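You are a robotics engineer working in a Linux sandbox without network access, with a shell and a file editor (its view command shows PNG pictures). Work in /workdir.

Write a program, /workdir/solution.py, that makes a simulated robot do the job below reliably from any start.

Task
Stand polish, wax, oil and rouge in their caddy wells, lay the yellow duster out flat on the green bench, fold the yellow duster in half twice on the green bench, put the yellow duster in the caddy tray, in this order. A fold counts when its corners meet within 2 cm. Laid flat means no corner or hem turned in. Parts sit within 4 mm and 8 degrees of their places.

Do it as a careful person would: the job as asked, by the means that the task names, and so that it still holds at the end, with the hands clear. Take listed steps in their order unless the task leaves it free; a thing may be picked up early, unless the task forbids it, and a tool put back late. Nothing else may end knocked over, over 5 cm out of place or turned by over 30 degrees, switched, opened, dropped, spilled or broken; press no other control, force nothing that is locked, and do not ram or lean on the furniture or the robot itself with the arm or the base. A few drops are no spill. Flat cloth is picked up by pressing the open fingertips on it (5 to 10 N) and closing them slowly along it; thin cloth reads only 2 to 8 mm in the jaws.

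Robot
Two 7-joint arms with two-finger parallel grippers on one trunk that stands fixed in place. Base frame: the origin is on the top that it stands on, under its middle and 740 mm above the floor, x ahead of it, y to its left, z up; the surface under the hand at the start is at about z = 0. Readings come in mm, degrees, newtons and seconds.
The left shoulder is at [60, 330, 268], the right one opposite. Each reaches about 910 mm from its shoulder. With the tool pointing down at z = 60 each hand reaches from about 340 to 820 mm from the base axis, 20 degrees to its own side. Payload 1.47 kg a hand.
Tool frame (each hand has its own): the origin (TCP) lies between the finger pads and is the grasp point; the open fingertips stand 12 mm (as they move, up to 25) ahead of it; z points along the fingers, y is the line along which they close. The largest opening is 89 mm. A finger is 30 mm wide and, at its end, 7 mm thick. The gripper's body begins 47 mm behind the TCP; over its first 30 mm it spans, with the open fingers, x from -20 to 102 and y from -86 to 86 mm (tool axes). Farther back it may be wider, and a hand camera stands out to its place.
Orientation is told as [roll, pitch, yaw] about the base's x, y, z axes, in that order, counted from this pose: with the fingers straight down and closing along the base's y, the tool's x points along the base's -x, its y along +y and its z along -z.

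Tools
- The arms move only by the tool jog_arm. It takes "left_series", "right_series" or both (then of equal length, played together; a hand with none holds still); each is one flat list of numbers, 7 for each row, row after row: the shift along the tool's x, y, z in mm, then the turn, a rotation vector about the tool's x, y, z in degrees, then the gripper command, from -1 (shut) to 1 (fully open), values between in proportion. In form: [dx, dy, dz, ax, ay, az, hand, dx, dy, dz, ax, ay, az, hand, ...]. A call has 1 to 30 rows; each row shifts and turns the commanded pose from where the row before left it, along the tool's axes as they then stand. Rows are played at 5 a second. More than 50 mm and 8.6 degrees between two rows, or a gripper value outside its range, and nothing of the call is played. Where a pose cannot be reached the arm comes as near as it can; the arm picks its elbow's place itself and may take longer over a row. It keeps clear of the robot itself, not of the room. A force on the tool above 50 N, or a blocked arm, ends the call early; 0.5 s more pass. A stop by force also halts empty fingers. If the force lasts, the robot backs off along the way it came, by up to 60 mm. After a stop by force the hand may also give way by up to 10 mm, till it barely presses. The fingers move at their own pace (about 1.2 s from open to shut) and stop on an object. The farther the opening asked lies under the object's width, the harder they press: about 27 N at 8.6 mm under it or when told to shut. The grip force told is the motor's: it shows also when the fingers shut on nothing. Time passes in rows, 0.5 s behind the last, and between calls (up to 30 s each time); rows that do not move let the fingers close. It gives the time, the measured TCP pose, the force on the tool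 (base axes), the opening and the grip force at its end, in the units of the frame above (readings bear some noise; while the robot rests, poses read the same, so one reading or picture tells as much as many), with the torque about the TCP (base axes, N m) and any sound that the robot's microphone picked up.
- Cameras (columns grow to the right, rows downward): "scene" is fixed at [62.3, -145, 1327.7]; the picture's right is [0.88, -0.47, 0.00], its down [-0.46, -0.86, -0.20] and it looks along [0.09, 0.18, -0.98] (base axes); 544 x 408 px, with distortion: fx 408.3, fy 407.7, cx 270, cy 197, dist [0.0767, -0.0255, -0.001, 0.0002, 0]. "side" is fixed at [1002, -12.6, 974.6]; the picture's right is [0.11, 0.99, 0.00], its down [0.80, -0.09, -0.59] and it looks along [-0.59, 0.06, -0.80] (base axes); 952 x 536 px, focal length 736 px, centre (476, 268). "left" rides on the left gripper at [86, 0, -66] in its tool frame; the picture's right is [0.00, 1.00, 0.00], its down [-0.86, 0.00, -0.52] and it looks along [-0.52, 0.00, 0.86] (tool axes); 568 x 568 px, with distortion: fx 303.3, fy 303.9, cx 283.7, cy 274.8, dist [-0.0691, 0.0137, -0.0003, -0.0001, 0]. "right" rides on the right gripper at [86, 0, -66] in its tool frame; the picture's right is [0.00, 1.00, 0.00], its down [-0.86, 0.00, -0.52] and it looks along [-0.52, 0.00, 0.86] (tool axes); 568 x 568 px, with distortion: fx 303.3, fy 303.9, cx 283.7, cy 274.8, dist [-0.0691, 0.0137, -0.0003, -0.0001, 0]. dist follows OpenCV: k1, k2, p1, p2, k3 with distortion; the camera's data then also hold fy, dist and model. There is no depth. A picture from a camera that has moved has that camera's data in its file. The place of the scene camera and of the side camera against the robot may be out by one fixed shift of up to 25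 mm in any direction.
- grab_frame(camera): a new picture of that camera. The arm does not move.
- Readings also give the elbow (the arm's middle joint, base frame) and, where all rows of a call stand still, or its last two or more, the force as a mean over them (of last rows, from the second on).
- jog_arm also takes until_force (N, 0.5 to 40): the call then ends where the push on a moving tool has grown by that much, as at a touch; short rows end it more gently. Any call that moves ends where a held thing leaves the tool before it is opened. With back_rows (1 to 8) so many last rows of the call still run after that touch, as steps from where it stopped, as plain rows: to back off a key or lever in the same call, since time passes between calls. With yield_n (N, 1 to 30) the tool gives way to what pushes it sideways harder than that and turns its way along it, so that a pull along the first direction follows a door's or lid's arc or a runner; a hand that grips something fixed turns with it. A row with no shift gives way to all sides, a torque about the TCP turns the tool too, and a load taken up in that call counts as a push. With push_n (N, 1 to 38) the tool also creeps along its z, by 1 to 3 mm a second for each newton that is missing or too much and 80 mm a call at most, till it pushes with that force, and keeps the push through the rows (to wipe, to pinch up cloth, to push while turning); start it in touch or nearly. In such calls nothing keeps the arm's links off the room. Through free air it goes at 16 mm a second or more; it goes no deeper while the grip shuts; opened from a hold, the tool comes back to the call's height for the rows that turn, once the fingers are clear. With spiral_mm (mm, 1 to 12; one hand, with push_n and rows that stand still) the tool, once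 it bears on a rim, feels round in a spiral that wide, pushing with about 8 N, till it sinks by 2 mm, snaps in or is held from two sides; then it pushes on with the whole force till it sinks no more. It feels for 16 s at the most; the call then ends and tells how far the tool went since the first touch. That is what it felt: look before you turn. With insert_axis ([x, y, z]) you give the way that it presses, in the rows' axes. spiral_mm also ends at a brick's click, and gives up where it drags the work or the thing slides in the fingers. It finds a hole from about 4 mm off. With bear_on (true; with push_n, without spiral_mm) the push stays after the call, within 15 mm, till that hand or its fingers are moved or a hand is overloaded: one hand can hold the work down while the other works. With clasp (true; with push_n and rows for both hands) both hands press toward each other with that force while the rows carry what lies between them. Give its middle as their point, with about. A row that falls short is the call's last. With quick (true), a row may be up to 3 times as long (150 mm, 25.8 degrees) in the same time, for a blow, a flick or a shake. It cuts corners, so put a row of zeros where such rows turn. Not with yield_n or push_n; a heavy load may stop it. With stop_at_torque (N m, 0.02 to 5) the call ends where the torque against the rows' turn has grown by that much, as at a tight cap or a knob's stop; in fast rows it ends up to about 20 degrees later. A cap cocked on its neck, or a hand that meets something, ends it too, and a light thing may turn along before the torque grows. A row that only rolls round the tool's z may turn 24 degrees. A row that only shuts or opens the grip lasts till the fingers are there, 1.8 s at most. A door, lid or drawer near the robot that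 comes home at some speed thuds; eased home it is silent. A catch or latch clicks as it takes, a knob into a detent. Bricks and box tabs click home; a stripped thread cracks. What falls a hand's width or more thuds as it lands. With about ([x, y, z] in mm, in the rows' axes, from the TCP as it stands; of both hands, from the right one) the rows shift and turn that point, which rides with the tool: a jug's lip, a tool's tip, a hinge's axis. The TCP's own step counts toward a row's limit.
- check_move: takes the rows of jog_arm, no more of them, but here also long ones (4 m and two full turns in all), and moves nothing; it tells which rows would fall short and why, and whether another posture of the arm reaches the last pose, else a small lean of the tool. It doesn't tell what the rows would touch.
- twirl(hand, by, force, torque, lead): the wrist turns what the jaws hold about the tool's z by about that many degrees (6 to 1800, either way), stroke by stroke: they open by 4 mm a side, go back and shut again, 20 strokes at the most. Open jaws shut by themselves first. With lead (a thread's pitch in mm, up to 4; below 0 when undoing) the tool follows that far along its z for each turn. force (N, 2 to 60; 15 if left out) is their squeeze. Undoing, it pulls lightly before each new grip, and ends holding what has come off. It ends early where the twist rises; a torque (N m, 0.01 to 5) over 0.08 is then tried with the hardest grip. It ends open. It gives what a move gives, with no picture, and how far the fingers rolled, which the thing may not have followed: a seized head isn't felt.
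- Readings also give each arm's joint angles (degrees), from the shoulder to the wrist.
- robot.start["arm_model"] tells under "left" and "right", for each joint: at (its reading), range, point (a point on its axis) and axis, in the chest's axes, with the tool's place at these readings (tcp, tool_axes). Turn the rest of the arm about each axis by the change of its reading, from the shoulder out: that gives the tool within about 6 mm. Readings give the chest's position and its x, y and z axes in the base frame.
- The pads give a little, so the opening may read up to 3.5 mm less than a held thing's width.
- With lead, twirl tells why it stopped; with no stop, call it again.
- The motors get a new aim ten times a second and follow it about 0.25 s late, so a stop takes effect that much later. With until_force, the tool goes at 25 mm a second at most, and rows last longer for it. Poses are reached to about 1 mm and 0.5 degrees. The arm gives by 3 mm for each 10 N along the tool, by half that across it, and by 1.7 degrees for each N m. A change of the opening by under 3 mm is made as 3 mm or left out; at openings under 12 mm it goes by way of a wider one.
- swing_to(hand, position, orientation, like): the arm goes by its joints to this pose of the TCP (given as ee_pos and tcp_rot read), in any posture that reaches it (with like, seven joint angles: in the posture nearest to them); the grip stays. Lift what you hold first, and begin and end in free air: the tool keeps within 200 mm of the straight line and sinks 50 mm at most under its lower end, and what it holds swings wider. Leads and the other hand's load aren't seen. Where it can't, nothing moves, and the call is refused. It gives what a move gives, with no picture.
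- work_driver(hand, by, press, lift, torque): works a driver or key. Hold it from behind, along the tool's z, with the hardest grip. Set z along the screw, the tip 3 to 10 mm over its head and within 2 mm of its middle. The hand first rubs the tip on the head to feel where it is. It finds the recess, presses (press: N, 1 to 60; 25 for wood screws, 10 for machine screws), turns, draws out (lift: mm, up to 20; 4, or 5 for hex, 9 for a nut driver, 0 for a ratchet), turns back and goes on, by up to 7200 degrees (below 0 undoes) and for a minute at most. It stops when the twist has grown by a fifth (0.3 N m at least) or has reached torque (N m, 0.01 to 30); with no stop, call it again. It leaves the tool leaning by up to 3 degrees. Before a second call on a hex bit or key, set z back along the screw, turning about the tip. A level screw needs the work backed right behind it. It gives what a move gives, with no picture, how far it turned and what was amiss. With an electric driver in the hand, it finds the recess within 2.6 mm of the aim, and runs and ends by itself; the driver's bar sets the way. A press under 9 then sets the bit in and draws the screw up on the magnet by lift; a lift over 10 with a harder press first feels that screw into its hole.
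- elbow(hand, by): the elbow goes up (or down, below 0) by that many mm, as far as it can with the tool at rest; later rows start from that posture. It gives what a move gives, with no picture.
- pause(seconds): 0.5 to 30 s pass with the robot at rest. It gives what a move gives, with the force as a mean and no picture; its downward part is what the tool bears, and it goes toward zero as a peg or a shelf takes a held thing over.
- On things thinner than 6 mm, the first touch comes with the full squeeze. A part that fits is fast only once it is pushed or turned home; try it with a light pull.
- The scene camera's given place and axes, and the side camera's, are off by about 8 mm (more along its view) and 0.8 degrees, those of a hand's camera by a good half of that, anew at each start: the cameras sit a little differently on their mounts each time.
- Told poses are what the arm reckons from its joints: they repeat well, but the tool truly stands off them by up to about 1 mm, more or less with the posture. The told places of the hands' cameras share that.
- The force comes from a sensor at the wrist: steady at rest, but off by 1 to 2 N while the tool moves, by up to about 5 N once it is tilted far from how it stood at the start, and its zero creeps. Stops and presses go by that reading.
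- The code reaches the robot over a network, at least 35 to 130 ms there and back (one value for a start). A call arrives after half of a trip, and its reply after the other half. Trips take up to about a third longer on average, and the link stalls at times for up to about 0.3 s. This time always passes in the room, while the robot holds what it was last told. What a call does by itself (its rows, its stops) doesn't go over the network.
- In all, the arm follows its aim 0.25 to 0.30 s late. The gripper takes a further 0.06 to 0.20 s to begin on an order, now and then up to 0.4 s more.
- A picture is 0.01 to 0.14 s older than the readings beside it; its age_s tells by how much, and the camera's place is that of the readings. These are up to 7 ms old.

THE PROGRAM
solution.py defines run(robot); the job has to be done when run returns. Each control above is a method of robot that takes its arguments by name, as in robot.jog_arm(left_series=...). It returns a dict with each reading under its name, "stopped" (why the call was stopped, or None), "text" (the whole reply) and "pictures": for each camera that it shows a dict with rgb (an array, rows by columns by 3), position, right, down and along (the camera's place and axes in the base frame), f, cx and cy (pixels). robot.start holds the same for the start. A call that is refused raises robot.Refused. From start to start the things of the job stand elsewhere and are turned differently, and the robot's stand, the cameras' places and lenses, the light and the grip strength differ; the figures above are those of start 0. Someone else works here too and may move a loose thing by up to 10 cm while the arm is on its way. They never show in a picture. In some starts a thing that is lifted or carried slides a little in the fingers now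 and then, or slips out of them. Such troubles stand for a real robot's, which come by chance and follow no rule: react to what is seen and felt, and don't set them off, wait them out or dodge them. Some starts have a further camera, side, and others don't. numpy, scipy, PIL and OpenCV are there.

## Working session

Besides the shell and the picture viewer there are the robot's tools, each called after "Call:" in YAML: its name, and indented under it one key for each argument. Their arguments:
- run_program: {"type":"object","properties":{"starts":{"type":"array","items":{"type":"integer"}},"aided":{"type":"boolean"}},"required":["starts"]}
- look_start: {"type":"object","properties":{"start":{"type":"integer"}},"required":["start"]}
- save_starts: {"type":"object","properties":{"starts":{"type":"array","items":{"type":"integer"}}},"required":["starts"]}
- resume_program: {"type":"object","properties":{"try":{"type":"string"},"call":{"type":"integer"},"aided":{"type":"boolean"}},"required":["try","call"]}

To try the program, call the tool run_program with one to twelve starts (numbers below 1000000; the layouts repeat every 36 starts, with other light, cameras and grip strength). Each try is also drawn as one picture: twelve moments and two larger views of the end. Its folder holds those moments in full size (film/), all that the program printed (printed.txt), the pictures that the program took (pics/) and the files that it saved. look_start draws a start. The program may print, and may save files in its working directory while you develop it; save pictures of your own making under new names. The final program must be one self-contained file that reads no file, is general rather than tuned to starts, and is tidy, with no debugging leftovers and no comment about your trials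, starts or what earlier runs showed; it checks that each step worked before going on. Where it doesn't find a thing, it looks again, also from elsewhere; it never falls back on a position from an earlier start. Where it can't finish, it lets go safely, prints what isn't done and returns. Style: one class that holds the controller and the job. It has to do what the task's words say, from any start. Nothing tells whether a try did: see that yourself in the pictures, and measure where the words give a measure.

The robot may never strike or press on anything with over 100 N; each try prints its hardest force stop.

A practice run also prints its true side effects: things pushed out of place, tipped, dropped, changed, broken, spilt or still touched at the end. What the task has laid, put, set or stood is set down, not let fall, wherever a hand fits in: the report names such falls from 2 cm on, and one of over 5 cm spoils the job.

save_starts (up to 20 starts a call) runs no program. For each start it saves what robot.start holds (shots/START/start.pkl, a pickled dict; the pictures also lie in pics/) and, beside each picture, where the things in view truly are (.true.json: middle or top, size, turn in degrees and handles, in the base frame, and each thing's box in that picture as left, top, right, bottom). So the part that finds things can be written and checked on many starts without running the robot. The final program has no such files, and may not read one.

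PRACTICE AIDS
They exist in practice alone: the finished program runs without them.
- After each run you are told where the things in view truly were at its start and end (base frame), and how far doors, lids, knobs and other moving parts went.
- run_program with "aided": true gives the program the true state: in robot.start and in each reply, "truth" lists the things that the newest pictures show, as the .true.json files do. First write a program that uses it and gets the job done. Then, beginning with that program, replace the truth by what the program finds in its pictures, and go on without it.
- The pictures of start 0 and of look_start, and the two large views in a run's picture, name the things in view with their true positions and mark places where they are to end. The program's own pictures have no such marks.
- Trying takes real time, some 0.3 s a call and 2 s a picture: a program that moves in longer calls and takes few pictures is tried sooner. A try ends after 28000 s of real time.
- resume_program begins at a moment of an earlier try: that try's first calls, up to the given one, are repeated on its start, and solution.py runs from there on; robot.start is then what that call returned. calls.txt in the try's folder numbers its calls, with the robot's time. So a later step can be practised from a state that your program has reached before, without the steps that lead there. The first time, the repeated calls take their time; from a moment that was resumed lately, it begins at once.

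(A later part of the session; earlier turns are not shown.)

```bash
cd /workdir; cat src/e_cloth.py; cat src/dev.py; cat src/x7.py
```

```text
    # ---------------------------------------------------------------- handling cloth

    def measure_bench(self):
        """Find the bench's far edge, the board's edge, and the place for the duster between them."""
        self.mark("bench")
        view = self.look_from([400, 20, 560], [400, -80, 0], 180)
        xs, ys = np.arange(280, 720), np.arange(-250, 260)
        colours = self.plan_view(view, xs, ys, 0)
        green = np.sign(colours[..., 1] - 1.22 * colours[..., 0]) * (self.yellowness(colours) < 0.3)
        self.brink = xs[0] + np.median(np.argmax(np.cumsum(green[:, :300], 0), 0))
        self.board_edge = ys[0] + np.median(np.argmax(np.cumsum(green[:240], 1), 1))
        self.spot = np.array([self.brink - 14, self.board_edge - 35]) - DUSTER / 2
        self.note("bench", self.brink, self.board_edge)

    def look_at_duster(self):
        """A picture from above and the duster's outline in it; it looks from elsewhere if need be."""
        x, y = self.spot
        for eye, target in (([x - 15, y + 100], [x - 15, y]), ([x, self.caddy[1] - 40], [x, self.caddy[1] - 40]),
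                            ([x - 60, y + 60], [x - 100, y - 200])):
            view = self.look_from([*eye, 560], [*target, 0], 180)
            ring = self.outline(view)
            if ring is not None and ring[:, 1].mean() < target[1] + 260:
                self.straighten("right")
                return view, ring
        raise Hitch("the duster is nowhere to be seen")

    def floor_at(self, place):
        local = (place - self.caddy[:2]) @ rot([0, 0, self.caddy[2]])[:2, :2]
        return CADDY_FLOOR if np.all(np.abs(local) < CADDY_HALF) else 0.0

    def can_pinch(self, hand, place, yaw, width):
        point = np.array([*place, FINGERTIP + 2 + self.floor_at(place)])
        fingers = place + np.outer([-1, 1], across(toward(yaw))) * (width / 2 + 4)
        spread = 15 * abs(toward(yaw)[1]) + 6
        astride = fingers[:, 1].min() - spread < self.board_edge < fingers[:, 1].max() + spread
        return (self.can_reach(hand, point, tool(yaw)) and abs(self.roll_at(hand, point, tool(yaw))) < 165
                and fingers[:, 0].max() < self.brink - 2 and not astride
                and self.clearance(point, tool(yaw), width, self.obstacles(self.poses)) > 8)

    def press(self, grips, width, push):
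        """Press the fingertips on the cloth; grips are (place, yaw)."""
        floor = {hand: self.floor_at(place) for hand, (place, _) in grips.items()}
        self.move({hand: [(self.off_wall(hand, [*place, 130 + 3 * floor[hand]], tool(yaw)), tool(yaw), width)]
                   for hand, (place, yaw) in grips.items()})
        for hand in grips:
            self.straighten(hand)
        self.move({hand: [([*place, floor[hand] + 68],), ([*place, floor[hand] + 48],)] for hand, (place, _) in grips.items()})
        self.move({hand: [([*place, floor[hand] + FINGERTIP + 4],)] for hand, (place, _) in grips.items()}, step=4, until_force=6)
        self.move({hand: [(None, None, None, 3)] for hand in grips}, push_n=push)

    def pinch(self, grips, width, push=9, shift=(0, 0), layers=1):
        """Press the open fingertips on the cloth, shut them and lift a little."""
        self.press(grips, width, push)
        if self.move({hand: [(self.pos(hand) + [*shift, 0], None, 0, 6), (None, None, None, 3)] for hand in grips}, push_n=push):
            self.move({hand: [(None, None, 0, 5)] for hand in grips}, push_n=push)
        self.note("pinched", [(hand, self.pos(hand), self.force(hand), self.opening(hand)) for hand in grips])
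        self.check_hold(grips, layers)
        self.move({hand: [(self.pos(hand) + 35 * UP,)] for hand in grips}, yield_n=30)
        self.check_hold(grips, layers)

    def check_hold(self, hands, layers=1):
        for hand in hands:
            if not LAYERS_READ[layers] < self.opening(hand) < 20:
                raise Hitch(f"the {hand} hand has no proper hold of the duster")

    def let_go(self):
        """Set down whatever cloth the hands have, and take them up."""
        holding = [hand for hand in HANDS if self.grip[hand] < 10 and self.opening(hand) > 0.9]
        if holding and min(self.pos(hand)[2] for hand in holding) > 45:
            shift = min(self.brink - 60 - max(self.pos(hand)[0] for hand in holding), 0) * np.array([1, 0, 0])
            ends = {hand: self.off_wall(hand, [*(self.pos(hand) + shift)[:2], 60], self.ori(hand)) for hand in holding}
            self.move({hand: [(self.off_wall(hand, [*end[:2], min(self.pos(hand)[2], 150)], self.ori(hand)),)] for hand, end in ends.items()})
            self.move({hand: [([*end[:2], FINGERTIP + 16],)] for hand, end in ends.items()}, step=5, until_force=5)
        self.move({hand: [(None, None, 50, 4)] for hand in HANDS}, yield_n=30)
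        self.move({hand: [(self.off_wall(hand, [*self.pos(hand)[:2], max(self.pos(hand)[2], 170)], self.ori(hand)),)] for hand in HANDS},
                  yield_n=30)

    def carry(self, stages, twist, step=25.0):
        """Move the hands as the ends of a bar.

        A stage is (middle, heading from the right hand to the left, gap, leans, opening, rows);
        twist is each hand's yaw against the bar.
        """
        paths = {hand: [] for hand in HANDS}
        for stage in stages:
            middle, angle, gap, leans, width, rows = (*stage, None, None, None)[:6]
            for hand, lean in zip(HANDS, leans or ((0, 0), (0, 0))):
                point = middle + np.r_[toward(angle), 0] * SIDE_OF[hand] * gap / 2
                paths[hand].append((point, tool(angle + twist[hand], lean), width, rows))
        self.move(paths, step=step)

    def bar(self):
        span = self.pos("left") - self.pos("right")
        return (self.pos("left") + self.pos("right")) / 2, (heading(span) + 90) % 360 - 90, np.linalg.norm(span)

    def swing_bar(self, middle, angle, gap, twist):
        """Take the hands to another place and heading without their coming nearer to each other."""
        start, turn, _ = self.bar()
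        stages = []
        for share in np.linspace(0, 1, 2 + int(abs(angle - turn) // 20))[1:]:
            point, now = start + share * (middle - start), turn + share * (angle - turn)
            for hand in HANDS:
                end = point + np.r_[toward(now), 0] * SIDE_OF[hand] * gap / 2
                point += self.off_wall(hand, end, tool(now + twist[hand])) - end
            stages.append((point, now, gap))
        self.carry(stages, twist, step=35)

    # ---------------------------------------------------------------- laying it flat

    @staticmethod
    def corner_grip(ring, tip, partner, width, least=14):
        """The place nearest to a tip where both fingers, closing across the line to the partner, stand on cloth."""
        along, contour = unit(partner - tip), ring.astype(np.float32)

        def cost(offset):
            fingers = tip + offset[0] * along + np.outer(offset[1] + np.array([-1, 1]) * (width / 2 + 3), across(along))
            depth = min(cv2.pointPolygonTest(contour, tuple(map(float, finger)), True) for finger in fingers)
            return offset[0] + 0.7 * abs(offset[1]) + 3 * max(4 - depth, 0)

        ahead, aside = min(((ahead, aside) for ahead in range(least, 58, 4) for aside in range(-42, 43, 2)), key=cost)
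        return tip + ahead * along + aside * across(along)

    def twist_for(self, places, width):
        """Yaws against the bar with which both hands can pinch at these places and swing it level, or None."""
        span = places["left"] - places["right"]
        angle = (heading(span) + 90) % 360 - 90
        for twists, least in (((180, 0), 150), ((0, 0), 190), ((180, 180), 190), ((0, 180), 270)):
            twist = dict(zip(HANDS, twists))
            rolls = [[self.roll_at(hand, np.array([*place, 100]), tool(turn + twist[hand]))
                      for place, turn in ((places[hand], angle), (self.spot + [0, 150 * SIDE_OF[hand]], 90))] for hand in HANDS]
            if np.linalg.norm(span) > least and np.abs(np.diff(rolls)).max() < 160 and all(
                    self.can_pinch(hand, places[hand], angle + twist[hand], width) for hand in HANDS):
                return twist
        return None

    def best_pair(self, ring, tips, tried, width):
        """Where to pinch the two tips most likely to be the ends of one hem, and the twist; or None."""
        pairs = []
        for left in tips:
            for right in tips:
                span = left["place"] - right["place"]
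                chord, slant = np.linalg.norm(span), abs((heading(span) + 90) % 360 - 180)
                if chord < 185 or slant > (105 if chord > 280 and span[0] > 0 else 72):
                    continue
                steps = (left["index"] - right["index"]) % len(ring)
                way = 2.0 * min(steps, len(ring) - steps)
                straight = np.exp(-(((way - chord) / 30) ** 2))
                stale = sum(np.linalg.norm(tip["place"] - place) < 60 for tip in (left, right) for place in tried)
                worth = (left["odds"] + right["odds"] + straight * (0.5 + 1.5 * np.exp(-(((way - DUSTER) / 12) ** 2)))
                         - 0.9 * (chord > DUSTER + 20) - 0.3 * stale - 0.002 * slant + self.rng.uniform(0, 0.2))
                pairs.append((worth, left["place"], right["place"]))
        self.note("tips", [(t["place"], round(t["odds"], 2)) for t in tips])
        for worth, left, right in sorted(pairs, key=lambda pair: -pair[0]):
            least = self.v["ahead"] if cv2.contourArea(ring.astype(np.float32)) > 0.72 * DUSTER**2 else 14
            places = {"left": self.corner_grip(ring, left, right, width, least), "right": self.corner_grip(ring, right, left, width, least)}
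            twist = self.twist_for(places, width)
            if twist:
                self.note("pair", worth, places, twist, "width", width, "ahead", least)
                return places, twist
        return None

    def draw_out(self, ring, tips):
        """Hang the duster from one place and trail it across the bench."""
        x, y = self.spot
        grips = [(tip["place"] + unit(sum(tip["edges"])) * (BITE / 2 + 4), heading(sum(tip["edges"])) % 180 + 90)
                 for tip in sorted(tips, key=lambda tip: -tip["odds"] - self.rng.uniform(0, 0.3))]
        grips += [(point + unit(ring.mean(0) - point) * 40, yaw) for point in self.rng.permutation(ring)[:30] for yaw in (180, 90, 270)]
        hands = HANDS[::-1] if ring[:, 1].mean() < self.board_edge - 50 else HANDS
        hand, place, yaw = next(((hand, *grip) for grip in grips for hand in hands if self.can_pinch(hand, *grip, BITE)), (None,) * 3)
        if hand is None:
            raise Hitch("no part of the duster can be reached")
        self.note("draw out", hand, place)
        self.move({other: [self.park(other)] for other in HANDS if other != hand})
        self.pinch({hand: (place, yaw)}, BITE)
        start, end = ([x - 20, -300], [x - 20, y + 140]) if hand == "right" else ([x - 20, y + 160], [x - 20, y - 120])
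        self.go(hand, (self.off_wall(hand, [*place, 200], tool(yaw)),), ([*start, 470], tool(180)), step=35)
        self.check_hold([hand])
        self.go(hand, ([*np.add(start, end) / 2, 200],), ([*end, FINGERTIP + 10],), (None, None, BITE + 10, 4), ([*end, 150],), step=25)

    def spread_once(self, ring, places, twist, width):
        """Hang the duster taut between the hands and trail it outward; returns where they let go."""
        span = places["left"] - places["right"]
        depth = np.abs((ring - places["left"]) @ across(unit(span))).max()
        cover = cv2.contourArea(ring.astype(np.float32)) / DUSTER**2
        self.pinch({hand: (places[hand], heading(span) + twist[hand]) for hand in HANDS}, width)
        x, y = self.spot
        self.swing_bar(np.array([x - 30, y, 370]), 90, max(self.bar()[2] - 10, 150), twist)
        self.check_hold(HANDS)
        gap = self.bar()[2]
        self.move({hand: [(self.pos(hand) + [0, SIDE_OF[hand] * max(380 - gap, 2) / 2, 0],)] for hand in HANDS}, step=5, until_force=2.5)
        self.check_hold(HANDS)
        gap = self.bar()[2] - 6
        # A whole hem is let go beyond the bench's edge, where the pinched rim falls open.
        over = cover > 0.72 and depth > 240 and 225 < gap < 330
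        self.note("stretched", gap, "cover", 100 * cover, "depth", depth, "over", over, [self.opening(h) for h in HANDS])
        y = max(y, gap / 2 - 252)
        start, end = (x - 165, self.brink + 22) if over else (x - 195, self.brink - 35)
        back, ahead = ((-35, 0),) * 2, ((15, 0),) * 2
        self.carry([([start, y, 350], 90, gap, back), ([start, y, 345], 90, gap, back, None, 4), ([start + 105, y, 290], 90, gap, ((-15, 0),) * 2),
                    ([end - 70, y, 75], 90, gap, ahead), ([end, y, 38], 90, gap, ahead)], twist)
        self.check_hold(HANDS)
        self.carry([([end + 18, y, 40], 90, gap, ahead, 36, 4), ([end + 18, y, 40], 90, gap, ahead, None, 2),
                    ([end + 30, y, 80], 90, gap, ahead), ([end, y, 150], 90, gap, ahead)], twist)
        return [np.array([end + 15, y + side * (gap / 2 + 15)]) for side in (1, -1)]

    def haul_in(self, ring):
        """Slide a duster that reaches over the bench's edge or the board to its place; returns the shift, or None."""
        if np.sum(ring[:, 0] > self.brink - 2) < 5 and ring[:, 1].max() < self.board_edge - 4:
            return None
        places = {hand: np.array([ring[np.abs(ring[:, 1] - y) < 15, 0].min() + 25, y])
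                  for hand, y in (("left", min(ring[:, 1].max(), self.board_edge) - 48), ("right", ring[:, 1].min() + 48))}
        middle, span = (places["left"] + places["right"]) / 2, places["left"] - places["right"]
        shift = self.spot - [DUSTER / 2 - 25, 0] - [middle[0], (ring[:, 1].min() + ring[:, 1].max()) / 2]
        shift = np.clip(shift, [max(-140, 232 - ring[:, 0].min()), -60], [0, 60])
        turn = rot([0, 0, np.clip(90 - heading(span), -15, 15)])[:2, :2]
        ends = {hand: middle + shift + turn @ (places[hand] - middle) for hand in HANDS}
        if span[1] < 180 or np.linalg.norm(shift) < 8 or not all(
                self.can_pinch(hand, at[hand], 180, 14) for hand in HANDS for at in (places, ends)):
            return None
        self.note("haul", places, shift)
        self.press({hand: (places[hand], 180) for hand in HANDS}, 14, 5)
        self.move({hand: [([*ends[hand], self.pos(hand)[2]],), (None, None, None, 2)] for hand in HANDS}, step=12, push_n=5)
        self.move({hand: [(self.pos(hand) + 40 * UP,)] for hand in HANDS}, yield_n=30)
        return shift

    def lies_flat(self, ring):
        corners, blunt, wavy = self.quadrangle(ring)
        sides = np.linalg.norm(corners - np.roll(corners, 1, 0), axis=1)
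        cover = cv2.contourArea(ring.astype(np.float32)) / DUSTER**2
        self.note("flat?", corners, sides, "blunt", blunt, "wavy", wavy, "cover", 100 * cover)
        on_bench = np.all(ring.max(0) < [self.brink + 6, self.board_edge + 2])
        in_reach = all(self.can_reach(hand, [*(end + [-14 * SIDE_OF[hand], 0]), 100], tool(180))
                       for hand, end in zip(HANDS, self.midline(corners, toward(0))))
        return on_bench and in_reach and cover > 1 and sides.min() > DUSTER - 4 and blunt < 10 and wavy < 12

    def spread(self):
        """Lay the duster out flat; returns its corners."""
        tried = []
        while self.rounds > 0:
            self.rounds -= 1
            try:
                self.mark("look")
                view, ring = self.look_at_duster()
                for _ in range(2):
                    shift = self.haul_in(ring)
                    if shift is None:
                        break
                    tried = [place + shift for place in tried]
                    self.mark("hauled")
                    view, ring = self.look_at_duster()
                if self.lies_flat(ring):
                    return ring
                tips, width = self.tips(view, ring), self.rng.choice([BITE, BITE + 10])
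                pair = self.best_pair(ring, tips, tried, width) if ring[:, 1].mean() < self.board_edge else None
                if pair:
                    tried += pair[0].values()
                    tried = 2 * self.spread_once(ring, *pair, width)
                else:
                    self.draw_out(ring, tips)
                    tried = []
            except Hitch as hitch:
                self.note("HITCH", hitch)
                self.persist(self.let_go)
        raise Hitch("the duster would not lie flat")

    # ---------------------------------------------------------------- folding it

    @staticmethod
    def midline(corners, direction):
        """Ends of the outline's middle line that runs most nearly along direction: (left, right)."""
        middles = (corners + np.roll(corners, -1, 0)) / 2
        k = np.argmax((middles - np.roll(middles, 2, 0)) @ direction)
        return middles[k], middles[k - 2]

    def trail(self, start, travel, angle, gap, twist, leans, hang, low, layers):
        """Lay down what hangs so far below the hands, drawing it from start along travel, and let go.

        The hems meet the surface at a shallow angle, so that they trail behind and do not turn under.
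        """
        way, length, top = unit(travel), np.linalg.norm(travel), hang + 10
        stages = [(0, top, None), (0, top, 4), (0.4 * length, top - 0.13 * length, None), (length - 30, low + 17, None), (length, low, None)]
        self.check_hold(HANDS, layers)
        self.carry([(start + way * ahead + UP * z, angle, gap, leans, None, rows) for ahead, z, rows in stages], twist, step=18)
        self.check_hold(HANDS, layers)
        end = start + way * (length + 10)
        self.carry([(end + UP * (low + 5), angle, gap, leans, 40, 4), (end + UP * (low + 5), angle, gap, leans, None, 2),
                    (end + UP * 75, angle, gap, leans), (end + UP * 130, angle, gap, leans)], twist)

    def check_fold(self, place, folds, floor=0.0):
        """Look at the folded duster; returns its corners if its layers lie on one another."""
        height = floor + 4 * folds
        view = self.look_from([place[0] - 20, place[1] + 20 * (folds == 1), floor + (440, 320)[folds - 1]], [*place, floor], 180)
        ring = self.outline(view, height)
        if ring is None:
            raise Hitch("the duster is not where it was laid")
        corners, blunt, wavy = self.quadrangle(ring)
        excess = np.sort(np.linalg.norm(corners - np.roll(corners, 1, 0), axis=1)) - DUSTER / np.array([2, 2, folds, folds])
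        self.note("folded", corners, "excess", excess, "blunt", blunt, "wavy", wavy)
        if excess.min() < -25 or excess.max() > 30 or max(blunt, wavy) > 25:
            raise Hitch("the duster's corners do not meet")
        return corners

    def fold_once(self, corners):
        """Lift the duster by its middle line, so that its halves hang together, and lay it down to the left."""
        ends = self.midline(corners, toward(0))
        line, twist, leans = unit(ends[0] - ends[1]), {"left": 180, "right": 180}, ((8, -20), (-12, -20))
        self.pinch({hand: (end - SIDE_OF[hand] * 14 * line, heading(line) + 180) for hand, end in zip(HANDS, ends)}, self.v["w1"])
        middle, _, gap = self.bar()
        start, end = np.array([self.spot[0], -185, 0]), np.array([self.spot[0], self.board_edge - 55, 0])
        self.carry([([start[0], middle[1], 200], 0, gap, leans), (start + 200 * UP, 0, gap, leans)], twist)
        self.snap("side", "hung1")
        self.trail(start, end - start, 0, gap, twist, leans, 176, 33, 1)
        self.mark("fold1")
        return self.check_fold(end[:2] - [0, 75], 1)

    def fold_again(self, corners):
        """The same across the strip, which is laid down away from the robot."""
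        ends = self.midline(corners, toward(90))
        line, twist, leans = unit(ends[0] - ends[1]), {"left": 180, "right": 0}, ((-20, 0),) * 2
        self.pinch({hand: (end - SIDE_OF[hand] * self.v["in2"] * line, heading(line) + twist[hand]) for hand, end in zip(HANDS, ends)}, 60, 19, layers=2)
        self.snap("right", "lifted2")
        middle, _, gap = self.bar()
        start, end = np.array([280, middle[1], 0]), np.array([self.brink - 55, middle[1], 0])
        self.carry([([*middle[:2], 205], 90, gap), (start + 205 * UP, 90, gap, leans)], twist)
        self.snap("side", "hung2")
        self.trail(start, end - start, 90, gap, twist, leans, 180, 35, 2)
        self.mark("fold2")
        return self.check_fold(end[:2] - [75, 0], 2)

    def stow(self, corners):
        """Take the folded duster by its far edge and lay it in the tray."""
        far = np.argmax((corners + np.roll(corners, -1, 0))[:, 0])
        ends = corners[(far + 1) % 4], corners[far]
        line, twist, leans = unit(ends[0] - ends[1]), {"left": 180, "right": 0}, ((-22, 0), (0, 22))
        inward = across(line)
        self.pinch({hand: (end - SIDE_OF[hand] * 14 * line + inward * (30 + self.v["inset"]), heading(line) + twist[hand])
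                    for hand, end in zip(HANDS, ends)}, 60, 20, inward * 30, layers=4)
        self.snap("right", "lifted3")
        middle, angle, gap = self.bar()
        start, end = self.on_caddy(self.caddy, [TRAY - [80, 0], TRAY + [46, 0]], CADDY_FLOOR)
        self.carry([([middle[0] - 70, middle[1], 140], angle, gap), ([420, middle[1], 290], 90, gap),
                    ([420, start[1], 290], 90, gap, leans), (start + [30, 0, 190], 90, gap, leans)], twist)
        self.snap("side", "hung3")
        self.trail(start, end - start, 90 + self.caddy[2], gap, twist, leans, 130, 39, 4)
        self.mark("stowed")
        tray = self.on_caddy(self.caddy, TRAY)[:2]
        corners = self.check_fold(tray, 2, CADDY_FLOOR)
        if np.any(np.abs((corners - tray) @ rot([0, 0, self.caddy[2]])[:2, :2]) > TRAY_HALF + 4):
            raise Hitch("the duster is not within the tray")



import time, pickle, json
class Dev(CaddyJob):
    def __init__(self, robot):
        super().__init__(robot); self.n = 0; self.t0 = time.time(); self.tag = ""
        for h in HANDS:
            o = self.opening(h); self.grip[h] = OPEN if o > 80 else 0 if o < 15 else o
    def call(self, name, **kw):
        r = super().call(name, **kw); self.n += 1
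        if name == "grab_frame":
            cam = kw["camera"]; d = dict(r["pictures"][cam])
            d.update(tag=self.tag, cam=cam, truth=r.get("truth"), n=self.n, mount=self.mount, caddy=self.caddy, spot=self.spot, now={k: v for k, v in self.now.items() if k.startswith(("left", "right"))})
            d["rgb"] = cv2.imencode(".png", d["rgb"][..., ::-1])[1].tobytes()
            pickle.dump(d, open("p%03d_%s_%s.pkl" % (self.n, cam, self.tag), "wb"))
        elif name != "check_move":
            print(self.n, r["t"], name, r["stopped"], *[(self.now[h + "_ee_pos"], self.now[h + "_joint angles"], self.now[h + "_elbow"], self.now[h + "_opening"], self.now[h + "_wrist_force"]) for h in HANDS], file=open("moves.txt", "a"))
            for h in HANDS:
                if r[h + "_elbow"][0] < -100: self.note("ELBOW", h, r[h + "_elbow"], self.pos(h))
        return r
    def note(self, *a):
        f = lambda x: np.round(x, 1).tolist() if isinstance(x, (np.ndarray, float, np.floating)) else [f(y) for y in x] if isinstance(x, (list, tuple)) else {k: f(v) for k, v in x.items()} if isinstance(x, dict) else x
        print("[%d %.0fs %.0fr]" % (self.n, self.now["t"], time.time() - self.t0), *[f(x) for x in a], file=open("log.txt", "a"))
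    def mark(self, tag): self.tag = tag
    def tr(self, name):
        for t in self.now.get("truth") or []:
            if name in t["name"]: return t
    def snap(self, cam, tag):
        self.tag = tag
        try: self.call("grab_frame", camera=cam)
        except Hitch: return
        t = self.tr("duster")
        if t: self.note("snap", tag, np.array(t["own_corners"]).astype(int), t["top_z"], t["lies_open"])
FULL = dict(polish='brass polish bottle', wax='wax tin', oil='small oil bottle', rouge='red rouge bar')
class X(Dev):
    def picture(self):
        v = Dev.picture(self); key = self.tag.split("_")[0]
        if key in FULL:
            t = self.tr(FULL[key])
            if t: self.note("PART", self.tag, t["centre"], t["yaw"], t["tilt"])
        elif key != "survey" and self.tr("duster"):
            t = self.tr("duster"); c = np.array(t["own_corners"])
            self.note("TRUE", self.tag, c.astype(int), t["top_z"], 100 * t["lies_open"], "max", np.linalg.norm(c - c[:, None], axis=2).max())
        return v
def run(robot):
    j = X(robot); j.rng = rng = np.random.default_rng(int(robot.start["pictures"]["left"]["rgb"].sum()))
    j.v = dict(ahead=14)
    try: j.note("MISSING", j.persist(j.fill_wells))
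    except Hitch as e: j.note("FAILED", e)
    j.measure_bench()
    while time.time() - j.t0 < 3400 and j.rounds > 0:
        j.v = dict(ahead=int(rng.choice([14, 30, 46])), w1=int(rng.choice([50, 60])), in2=int(rng.choice([13, 22])), inset=int(rng.choice([4, 10])), finish=int(rng.choice([0, 1])))
        j.note("VARIANT", j.v); j.rounds = 16
        try:
            ring = j.spread()
            if j.v["finish"]:
                c = j.quadrangle(ring)[0]; far = np.argmax((c + np.roll(c, -1, 0))[:, 0]); a, b = c[(far + 1) % 4], c[far]
                j.note("FINISH")
                j.spread_once(ring, {"left": j.corner_grip(ring, a, b, 54, j.v["ahead"]), "right": j.corner_grip(ring, b, a, 54, j.v["ahead"])}, {"left": 180, "right": 0}, 54)
                ring = j.spread()
            j.note("FLAT")
            j.stow(j.fold_again(j.fold_once(j.quadrangle(ring)[0])))
            j.note("STOWED")
        except Hitch as e:
            j.note("CYCLE HITCH", e); j.rounds = 16
            try: j.persist(j.let_go)
            except Hitch as e: j.note("FAILED", e); break
```

```bash
cd /workdir; cat src/c_vision.py; cat dev/seq.py; cat dev/pk.py; cat dev/looks.py
```

```text
    # ---------------------------------------------------------------- pictures

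    def picture(self):
        view = self.call("grab_frame", camera="left")["pictures"]["left"]
        return self.develop(dict(view, opening=self.opening("left")))

    def develop(self, view):
        image = cv2.GaussianBlur(view["rgb"].astype(np.float32), (0, 0), 0.7)
        if self.balance is None:
            upper = image[:FINGER_ROW].reshape(-1, 3)
            bench = upper[(upper[:, 1] > 1.12 * upper[:, 0]) & (upper[:, 1] > 0.97 * upper[:, 2])]
            self.balance = (BENCH_COLOUR / np.median(bench, 0)).astype(np.float32)
        image *= self.balance
        return dict(view, image=image, **{f"paint {k}": share for k, share in enumerate(self.paints(image[:FINGER_ROW]))})

    def camera(self, view, mount=None):
        mount = self.mount if mount is None else mount
        axes = np.column_stack([view["right"], view["down"], view["along"]])
        return view["position"] + axes @ mount[:3], axes @ rot(mount[3:])

    def project(self, view, points, mount=None):
        eye, axes = self.camera(view, mount)
        local = (points - eye) @ axes
        x, y = (np.clip(local[..., k] / np.maximum(local[..., 2], 1), -1.6, 1.6) for k in (0, 1))
        k1, k2, p1, p2, k3 = view.get("dist", [0] * 5)
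        r = x * x + y * y
        gain = 1 + r * (k1 + r * (k2 + r * k3))
        column = view["f"] * (x * gain + 2 * p1 * x * y + p2 * (r + 2 * x * x)) + view["cx"]
        row = view.get("fy", view["f"]) * (y * gain + p1 * (r + 2 * y * y) + 2 * p2 * x * y) + view["cy"]
        return np.stack([column, row], -1)

    @staticmethod
    def sample(image, pixels):
        pixels = pixels.astype(np.float32)
        return cv2.remap(image, pixels[..., 0], pixels[..., 1], cv2.INTER_LINEAR)

    @staticmethod
    def in_sight(view, pixels):
        """Which pixels lie in the picture and off the fingers."""
        rows, columns = view["image"].shape[:2]
        between = (np.abs(pixels[:, 0] - view["cx"]) < 1.4 * view["opening"] + 25) & (pixels[:, 1] < rows - 45)
        return np.all(pixels > 5, 1) & (pixels[:, 0] < columns - 6) & ((pixels[:, 1] < FINGER_ROW) | between)

    def colours_at(self, view, places, height, layer="image"):
        points = np.concatenate([places, np.full(places.shape[:-1] + (1,), height)], -1)
        return self.sample(view[layer], self.project(view, points))

    def plan_view(self, view, xs, ys, height, layer="image"):
        """The picture laid onto a level plane; rows follow xs and columns ys."""
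        return self.colours_at(view, np.stack(np.meshgrid(xs, ys, indexing="ij"), -1), height, layer)

    # ---------------------------------------------------------------- seeing the duster

    @staticmethod
    def yellowness(colours):
        red, green, blue = np.moveaxis(colours, -1, 0)
        return (np.minimum(red, 1.1 * green) - blue - 1.2 * np.maximum(red - 1.3 * green, 0)) / (colours.max(-1) + 12)

    def outline(self, view, height=1.5):
        """The duster's outline, anticlockwise in steps of 2 mm, or None."""
        xs, ys = np.arange(*MAP_X), np.arange(*MAP_Y)
        yellow = self.yellowness(self.plan_view(view, xs, ys, height))
        if np.sum(yellow > 0.45) < 2000:
            return None
        level = np.median(yellow[yellow > 0.45])
        core = cv2.morphologyEx((yellow > 0.8 * level).astype(np.uint8), cv2.MORPH_OPEN, np.ones((5, 5), np.uint8))
        near = cv2.dilate(core, np.ones((21, 21), np.uint8)) > 0
        ground = np.median(np.r_[yellow[near & (core == 0)], 0])
        mask = (near & (yellow > (level + max(ground, 0.07)) / 2)).astype(np.uint8)
        mask = cv2.morphologyEx(mask, cv2.MORPH_OPEN, np.ones((3, 3), np.uint8))
        mask = cv2.morphologyEx(mask, cv2.MORPH_CLOSE, np.ones((5, 5), np.uint8))
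        contours = cv2.findContours(mask, cv2.RETR_EXTERNAL, cv2.CHAIN_APPROX_NONE)[0]
        if not contours or max(map(cv2.contourArea, contours)) < 2000:
            return None
        ring = max(contours, key=cv2.contourArea)[:, 0, ::-1] + np.array([xs[0], ys[0]], float)
        if cv2.contourArea(ring.astype(np.float32), True) < 0:
            ring = ring[::-1]
        ring = np.mean([np.roll(ring, shift, 0) for shift in range(-2, 3)], 0)
        run = np.r_[0, np.cumsum(np.linalg.norm(np.roll(ring, -1, 0) - ring, axis=1))]
        return np.column_stack([np.interp(np.arange(0, run[-1], 2.0), run[:-1], ring[:, k]) for k in (0, 1)])

    @staticmethod
    def bends(ring, span):
        """Inner angle at each point of the outline, between the points so many steps away."""
        ahead, behind = np.roll(ring, -span, 0) - ring, np.roll(ring, span, 0) - ring
        return np.degrees(np.arctan2(np.sum(across(ahead) * behind, 1), np.sum(ahead * behind, 1))) % 360

    def tips(self, view, ring):
        """Where the outline sticks out, each place with the odds that it is a corner lying free."""
        inward = across(unit(np.roll(ring, -2, 0) - np.roll(ring, 2, 0)))
        depths = np.array([-30.0, -7, 3, 8, 14, 20])[:, None]
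        light = np.log(self.colours_at(view, ring[:, None] + inward[:, None] * depths, 1.5)[..., 1] + 1)
        near, far = self.bends(ring, 6), self.bends(ring, 16)
        bend, count, found = (near + far) / 2, len(ring), []
        for i in np.flatnonzero(bend < 150):
            if np.argmin(bend[np.arange(i - 10, i + 11) % count]) != 10:
                continue
            hems = light[np.r_[i - 22:i - 4, i + 5:i + 23] % count]
            shadow, ripple = np.clip(hems[:, 0] - hems[:, 1], 0, 0.4).mean(), hems[:, 2:].std()
            doubt = 0.07 * abs(near[i] - 100) + 0.02 * abs(far[i] - 93) + 7 * (shadow + ripple) - 2.4
            edges = [unit(ring[(i + 22 * way) % count] - ring[(i + 3 * way) % count]) for way in (1, -1)]
            found.append(dict(index=i, place=ring[i], edges=edges, odds=1 / (1 + np.exp(doubt))))
        return found

    @staticmethod
    def quadrangle(ring):
        """The four corners, anticlockwise, at which the outline's sides meet, and how far it strays."""
        box = cv2.boxPoints(cv2.minAreaRect(ring.astype(np.float32))).astype(float)
        marks = np.sort([np.argmin(np.linalg.norm(ring - corner, axis=1)) for corner in box])
        sides = [np.roll(ring, -a, 0)[:(b - a) % len(ring)] for a, b in zip(marks, np.roll(marks, -1))]
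        if min(map(len, sides)) < 40:
            return box, np.inf, np.inf
        corners, blunt = [], 0.0
        for before, after in zip(sides[-1:] + sides[:-1], sides):
            parts = before[-34:-6], after[6:34]
            normals = [np.linalg.svd(part - part.mean(0))[2][1] for part in parts]
            if abs(normals[0] @ normals[1]) > 0.7:
                return box, np.inf, np.inf
            corners.append(np.linalg.solve(normals, [n @ part.mean(0) for n, part in zip(normals, parts)]))
            blunt = max(blunt, np.linalg.norm(ring - corners[-1], axis=1).min())
        corners = np.array(corners)
        wavy = max(np.abs((side - a) @ across(unit(b - a))).max()
                   for side, a, b in zip(sides, corners, np.roll(corners, -1, 0)))
        return corners, blunt, wavy

    # ---------------------------------------------------------------- seeing the caddy

    @staticmethod
    def caddy_edges():
        """Points on the edges of the caddy's top face, and the normals that point onto that face."""
        points, normals = [], []

        def frame(low, high, counts, sense):
            for axis in (0, 1):
                for level, way in ((low[axis], sense), (high[axis], -sense)):
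                    for share in (np.arange(counts[axis]) + 0.5) / counts[axis]:
                        point = np.add(low, share * np.subtract(high, low))
                        point[axis] = level
                        points.append(point)
                        normals.append(way * np.eye(2)[axis])

        frame(-CADDY_HALF, CADDY_HALF, (24, 28), 1)
        frame(TRAY - TRAY_HALF, TRAY + TRAY_HALF, (24, 20), -1)
        frame(WELLS["rouge"] - [13, 19], WELLS["rouge"] + [13, 19], (5, 4), -1)
        for name, radius, count in (("polish", 20, 28), ("wax", 25, 32), ("oil", 11, 16)):
            for angle in np.arange(count) * 360 / count:
                points.append(WELLS[name] + radius * toward(angle))
                normals.append(toward(angle))
        return np.array(points), np.array(normals)

    @staticmethod
    def on_caddy(caddy, places, height=CADDY_TOP):
        level = np.asarray(places, float) @ rot([0, 0, caddy[2]])[:2, :2].T + caddy[:2]
        return np.concatenate([level, np.full(level.shape[:-1] + (1,), height)], -1)

    def seek(self, view, pixels, normals, reach, contrast):
        """The edge on each normal, near where the whole figure fits best within reach.

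        contrast rates the colours inside and outside of an edge.
        """
        steps = np.arange(-reach - 1, reach + 1.01, 0.5)
        colours = self.sample(view["image"], pixels[:, None] + steps[None, :, None] * normals[:, None])
        rating, steps = np.maximum(contrast(colours[:, 4:], colours[:, :-4]), 0), steps[2:-2]
        shifts = np.mgrid[-reach:reach + 1, -reach:reach + 1].reshape(2, -1)
        along = normals @ shifts[:, np.hypot(*shifts) <= reach]
        common = along[:, np.argmax(np.take_along_axis(rating, np.rint(2 * (along + reach)).astype(int), 1).sum(0))]
        best = np.clip(np.argmax(rating * np.exp(-((steps - common[:, None]) / (2 + reach / 2)) ** 2), 1), 1, len(steps) - 2)
        before, peak, after = (rating[np.arange(len(best)), best + k] for k in (-1, 0, 1))
        offset = steps[best] + 0.25 * np.clip((before - after) / np.minimum(before - 2 * peak + after, -1e-6), -2, 2)
        return pixels + offset[:, None] * normals, peak

    @staticmethod
    def settle(misfit, values, weights, prior, spread, scale):
        """Robust Gauss-Newton steps on the values, held to the prior within the spread."""
        for _ in range(3):
            errors = misfit(values)
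            slopes = np.column_stack([(misfit(values + 0.05 * e) - errors) / 0.05 for e in np.eye(len(values))])
            trust = weights / (1 + (errors / scale) ** 2) ** 2
            values = values - np.linalg.solve(slopes.T @ (trust[:, None] * slopes) + np.diag(spread ** -2.0),
                                              slopes.T @ (trust * errors) + (values - prior) / spread**2)
        return values, misfit(values)

    def fit_caddy(self, views, caddy, calibrate=False, reaches=(14, 8, 5, 3, 2, 2), turn=30):
        """The caddy's pose, the camera's mount, and the share of its walls' edges in sight that were found."""
        points, normals = self.caddy_edges()
        values = np.r_[caddy, self.mount]
        prior = np.r_[caddy, np.zeros(6) if calibrate else self.mount]
        spread = np.r_[100, 100, turn, [8, 8, 8, 1.2, 1.2, 1.2] if calibrate else [1e-3] * 6]

        def pixels(view, values, shift=0.0):
            return self.project(view, self.on_caddy(values, points + shift), values[3:])

        def wood(inner, outer):
            warm = inner[..., 0] > 1.15 * inner[..., 2]
            return (inner - outer) @ [1, 0.3, -0.7] / (inner[..., 0].max(1, keepdims=True) + 20) * warm

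        def misfit(values):
            return np.concatenate([np.sum((pixels(view, values)[seen] - at) * normal, 1) for view, seen, normal, at, _ in found])

        for reach in reaches:
            found = []
            for view in views:
                here = pixels(view, values)
                normal = across(unit(pixels(view, values, across(normals)) - here))
                normal *= np.sign(np.sum(normal * (pixels(view, values, normals) - here), 1))[:, None]
                seen = self.in_sight(view, here)
                if seen.sum() > 20:
                    found.append((view, seen, normal[seen], *self.seek(view, here[seen], normal[seen], reach, wood)))
            if not found:
                return caddy, self.mount, 0.0
            weights = np.concatenate([ramp(rating, 0, 0.1) ** 2 for *_, rating in found])
            values, errors = self.settle(misfit, values, weights, prior, spread, reach / 2)
        rims = np.all(np.abs(points - [WELLS["oil"][0], 0]) < [27, CADDY_HALF[1] - 2], 1)
        walls = np.concatenate([~rims[seen] & (at[:, 1] < FINGER_ROW) for _, seen, _, at, _ in found])
        return values[:3], values[3:], np.sum(walls * weights * (np.abs(errors) < 0.4 * reaches[-1])) / max(walls.sum(), 15)

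    def find_caddy(self, view):
        """The rough pose of the patch of wood that is most like the caddy in size, or None."""
        xs, ys = np.arange(120, 640, 2), np.arange(-100, 700, 2)
        red, green, blue = np.moveaxis(self.plan_view(view, xs, ys, CADDY_TOP - 8), -1, 0)
        wood = ((red > green) & (red < 1.35 * green) & (blue > 0.56 * green) & (blue < 0.82 * green)).astype(np.uint8)
        wood = cv2.morphologyEx(wood, cv2.MORPH_CLOSE, np.ones((5, 5), np.uint8))
        wood = cv2.morphologyEx(wood, cv2.MORPH_OPEN, np.ones((7, 7), np.uint8))
        for contour in cv2.findContours(wood, cv2.RETR_EXTERNAL, cv2.CHAIN_APPROX_NONE)[0]:
            box = 2 * cv2.boxPoints(cv2.minAreaRect(contour))[:, ::-1] + [xs[0], ys[0]]
            sides = sorted((box[1] - box[0], box[2] - box[1]), key=np.linalg.norm, reverse=True)
            if np.abs(np.linalg.norm(sides, axis=1) - 2 * CADDY_HALF).max() < 45:
                return np.array([*box.mean(0), (heading(sides[0]) + 90) % 180 - 90])
        return None

import sys,re,ast,glob,os
import numpy as np
run=sys.argv[1]; only=sys.argv[2:]
for f in sorted(glob.glob('/workdir/runs/%s_start*/log.txt'%run)):
    s=f.split('_start')[1].split('/')[0]
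    if only and s not in only: continue
    o=[]; on=False
    for l in open(f):
        m=re.match(r'\[(\d+) (\d+)s (\d+)r\] (\S+) ?(.*)',l); n,k,r=m[1],m[4],m[5]
        if k=='bench': on=True; o.append('bench@%s/%sr'%(n,m[3]))
        if not on: continue
        if k=='TRUE':
            m=re.search(r'(\[\[.*\]\]) (\S+) (\S+) max (\S+)',r); c=np.array(ast.literal_eval(m[1])); t=r.split()[0]
            if t=='bench': continue
            if t=='fold1':
                d=sorted(np.linalg.norm(c[i]-c[j]) for i in range(4) for j in range(i)); o.append('|%s:F1(%d,%d)'%(n,d[0],d[1]))
            elif t in('fold2','stowed'): o.append('|%s:%s(%d)'%(n,'F2' if t=='fold2' else 'ST',float(m[4])))
            else: o.append('|%s:%s%d'%(n,t[0],float(m[3]))+(str(c[:,2].tolist()).replace(' ','') if float(m[3])>96 else ''))
        elif k=='pinched': o.append('p'+'/'.join('%.0f'%x[3] for x in ast.literal_eval(r)))
        elif k=='pair':
            pl=ast.literal_eval(re.findall(r'\{[^}]*\}',r)[0]); sp=np.subtract(pl['left'],pl['right'])
            o.append('%s%d'%('n' if pl['left'][0]+pl['right'][0]<900 else 'f',np.degrees(np.arctan2(sp[1],sp[0])))+'w'+r.split('width ')[1].split('.')[0].split()[0])
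        elif k=='stretched': o.append('s%d%s'%(float(r.split()[0]),'O' if 'True' in r else ''))
        elif k=='draw': o.append('D')
        elif k=='VARIANT': o.append('\n  V'+''.join('%s%s'%(a[0],b) for a,b in ast.literal_eval(r).items()))
        elif k in('FINISH','FLAT','STOWED'): o.append(k)
        elif k in('HITCH','CYCLE','FAILED','AGAIN'): o.append('H('+re.sub(r'the (\w)\w+ hand has no proper.*',r'\1',r.replace('HITCH ',''))[:44]+')')
    t=' '.join(o); print('==',s,t[:int(os.environ.get('MAX',2300))])
import sys
sys.path.insert(0,'/workdir/dev')
from common import *
out,cols,sc=sys.argv[1],int(sys.argv[2]),float(sys.argv[3])
ims=[]
for p in sys.argv[4:]:
    for d in loads(p+'.pkl'):
        im=d['rgb'];f=d['file']
        if im.shape[1]==952: im=im[:,192:760]
        im=np.ascontiguousarray(im)
        cv2.putText(im,f.split('/')[3].replace('_start','s')+' '+os.path.basename(f)[1:-4],(5,25),0,0.8,(255,60,60),2); ims.append(im)
sheet(ims,cols,'/workdir/viz/'+out+'.png',sc); print(len(ims))
import sys,glob
sys.path.insert(0,'/workdir/dev')
from common import *
out,cols,res=sys.argv[1],int(sys.argv[2]),float(sys.argv[3])
ims=[]
for pat in sys.argv[4:]:
  for d in loads(pat+'.pkl'):
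    im=np.ascontiguousarray(ortho(d,130,660,-400,160,2,res)[::-1,::-1])
    t=d['T'].get('yellow duster')
    if t:
        for k,c in enumerate(t['own_corners']):
            p=(int((160-c[1])/res),int((660-c[0])/res)); cv2.circle(im,p,4,(255,0,0),1); cv2.putText(im,str(k),(p[0]+4,p[1]-4),0,0.4,(255,0,0),1)
    f=d['file']
    cv2.putText(im,f.split('/')[3].replace('_start','s')+' '+str(d['n'])+' '+d['tag']+(' %.2f'%t['lies_open'] if t else ''),(3,14),0,0.45,(255,255,255),1); ims.append(im)
sheet(ims,cols,'/workdir/viz/'+out+'.png'); print(len(ims))
```

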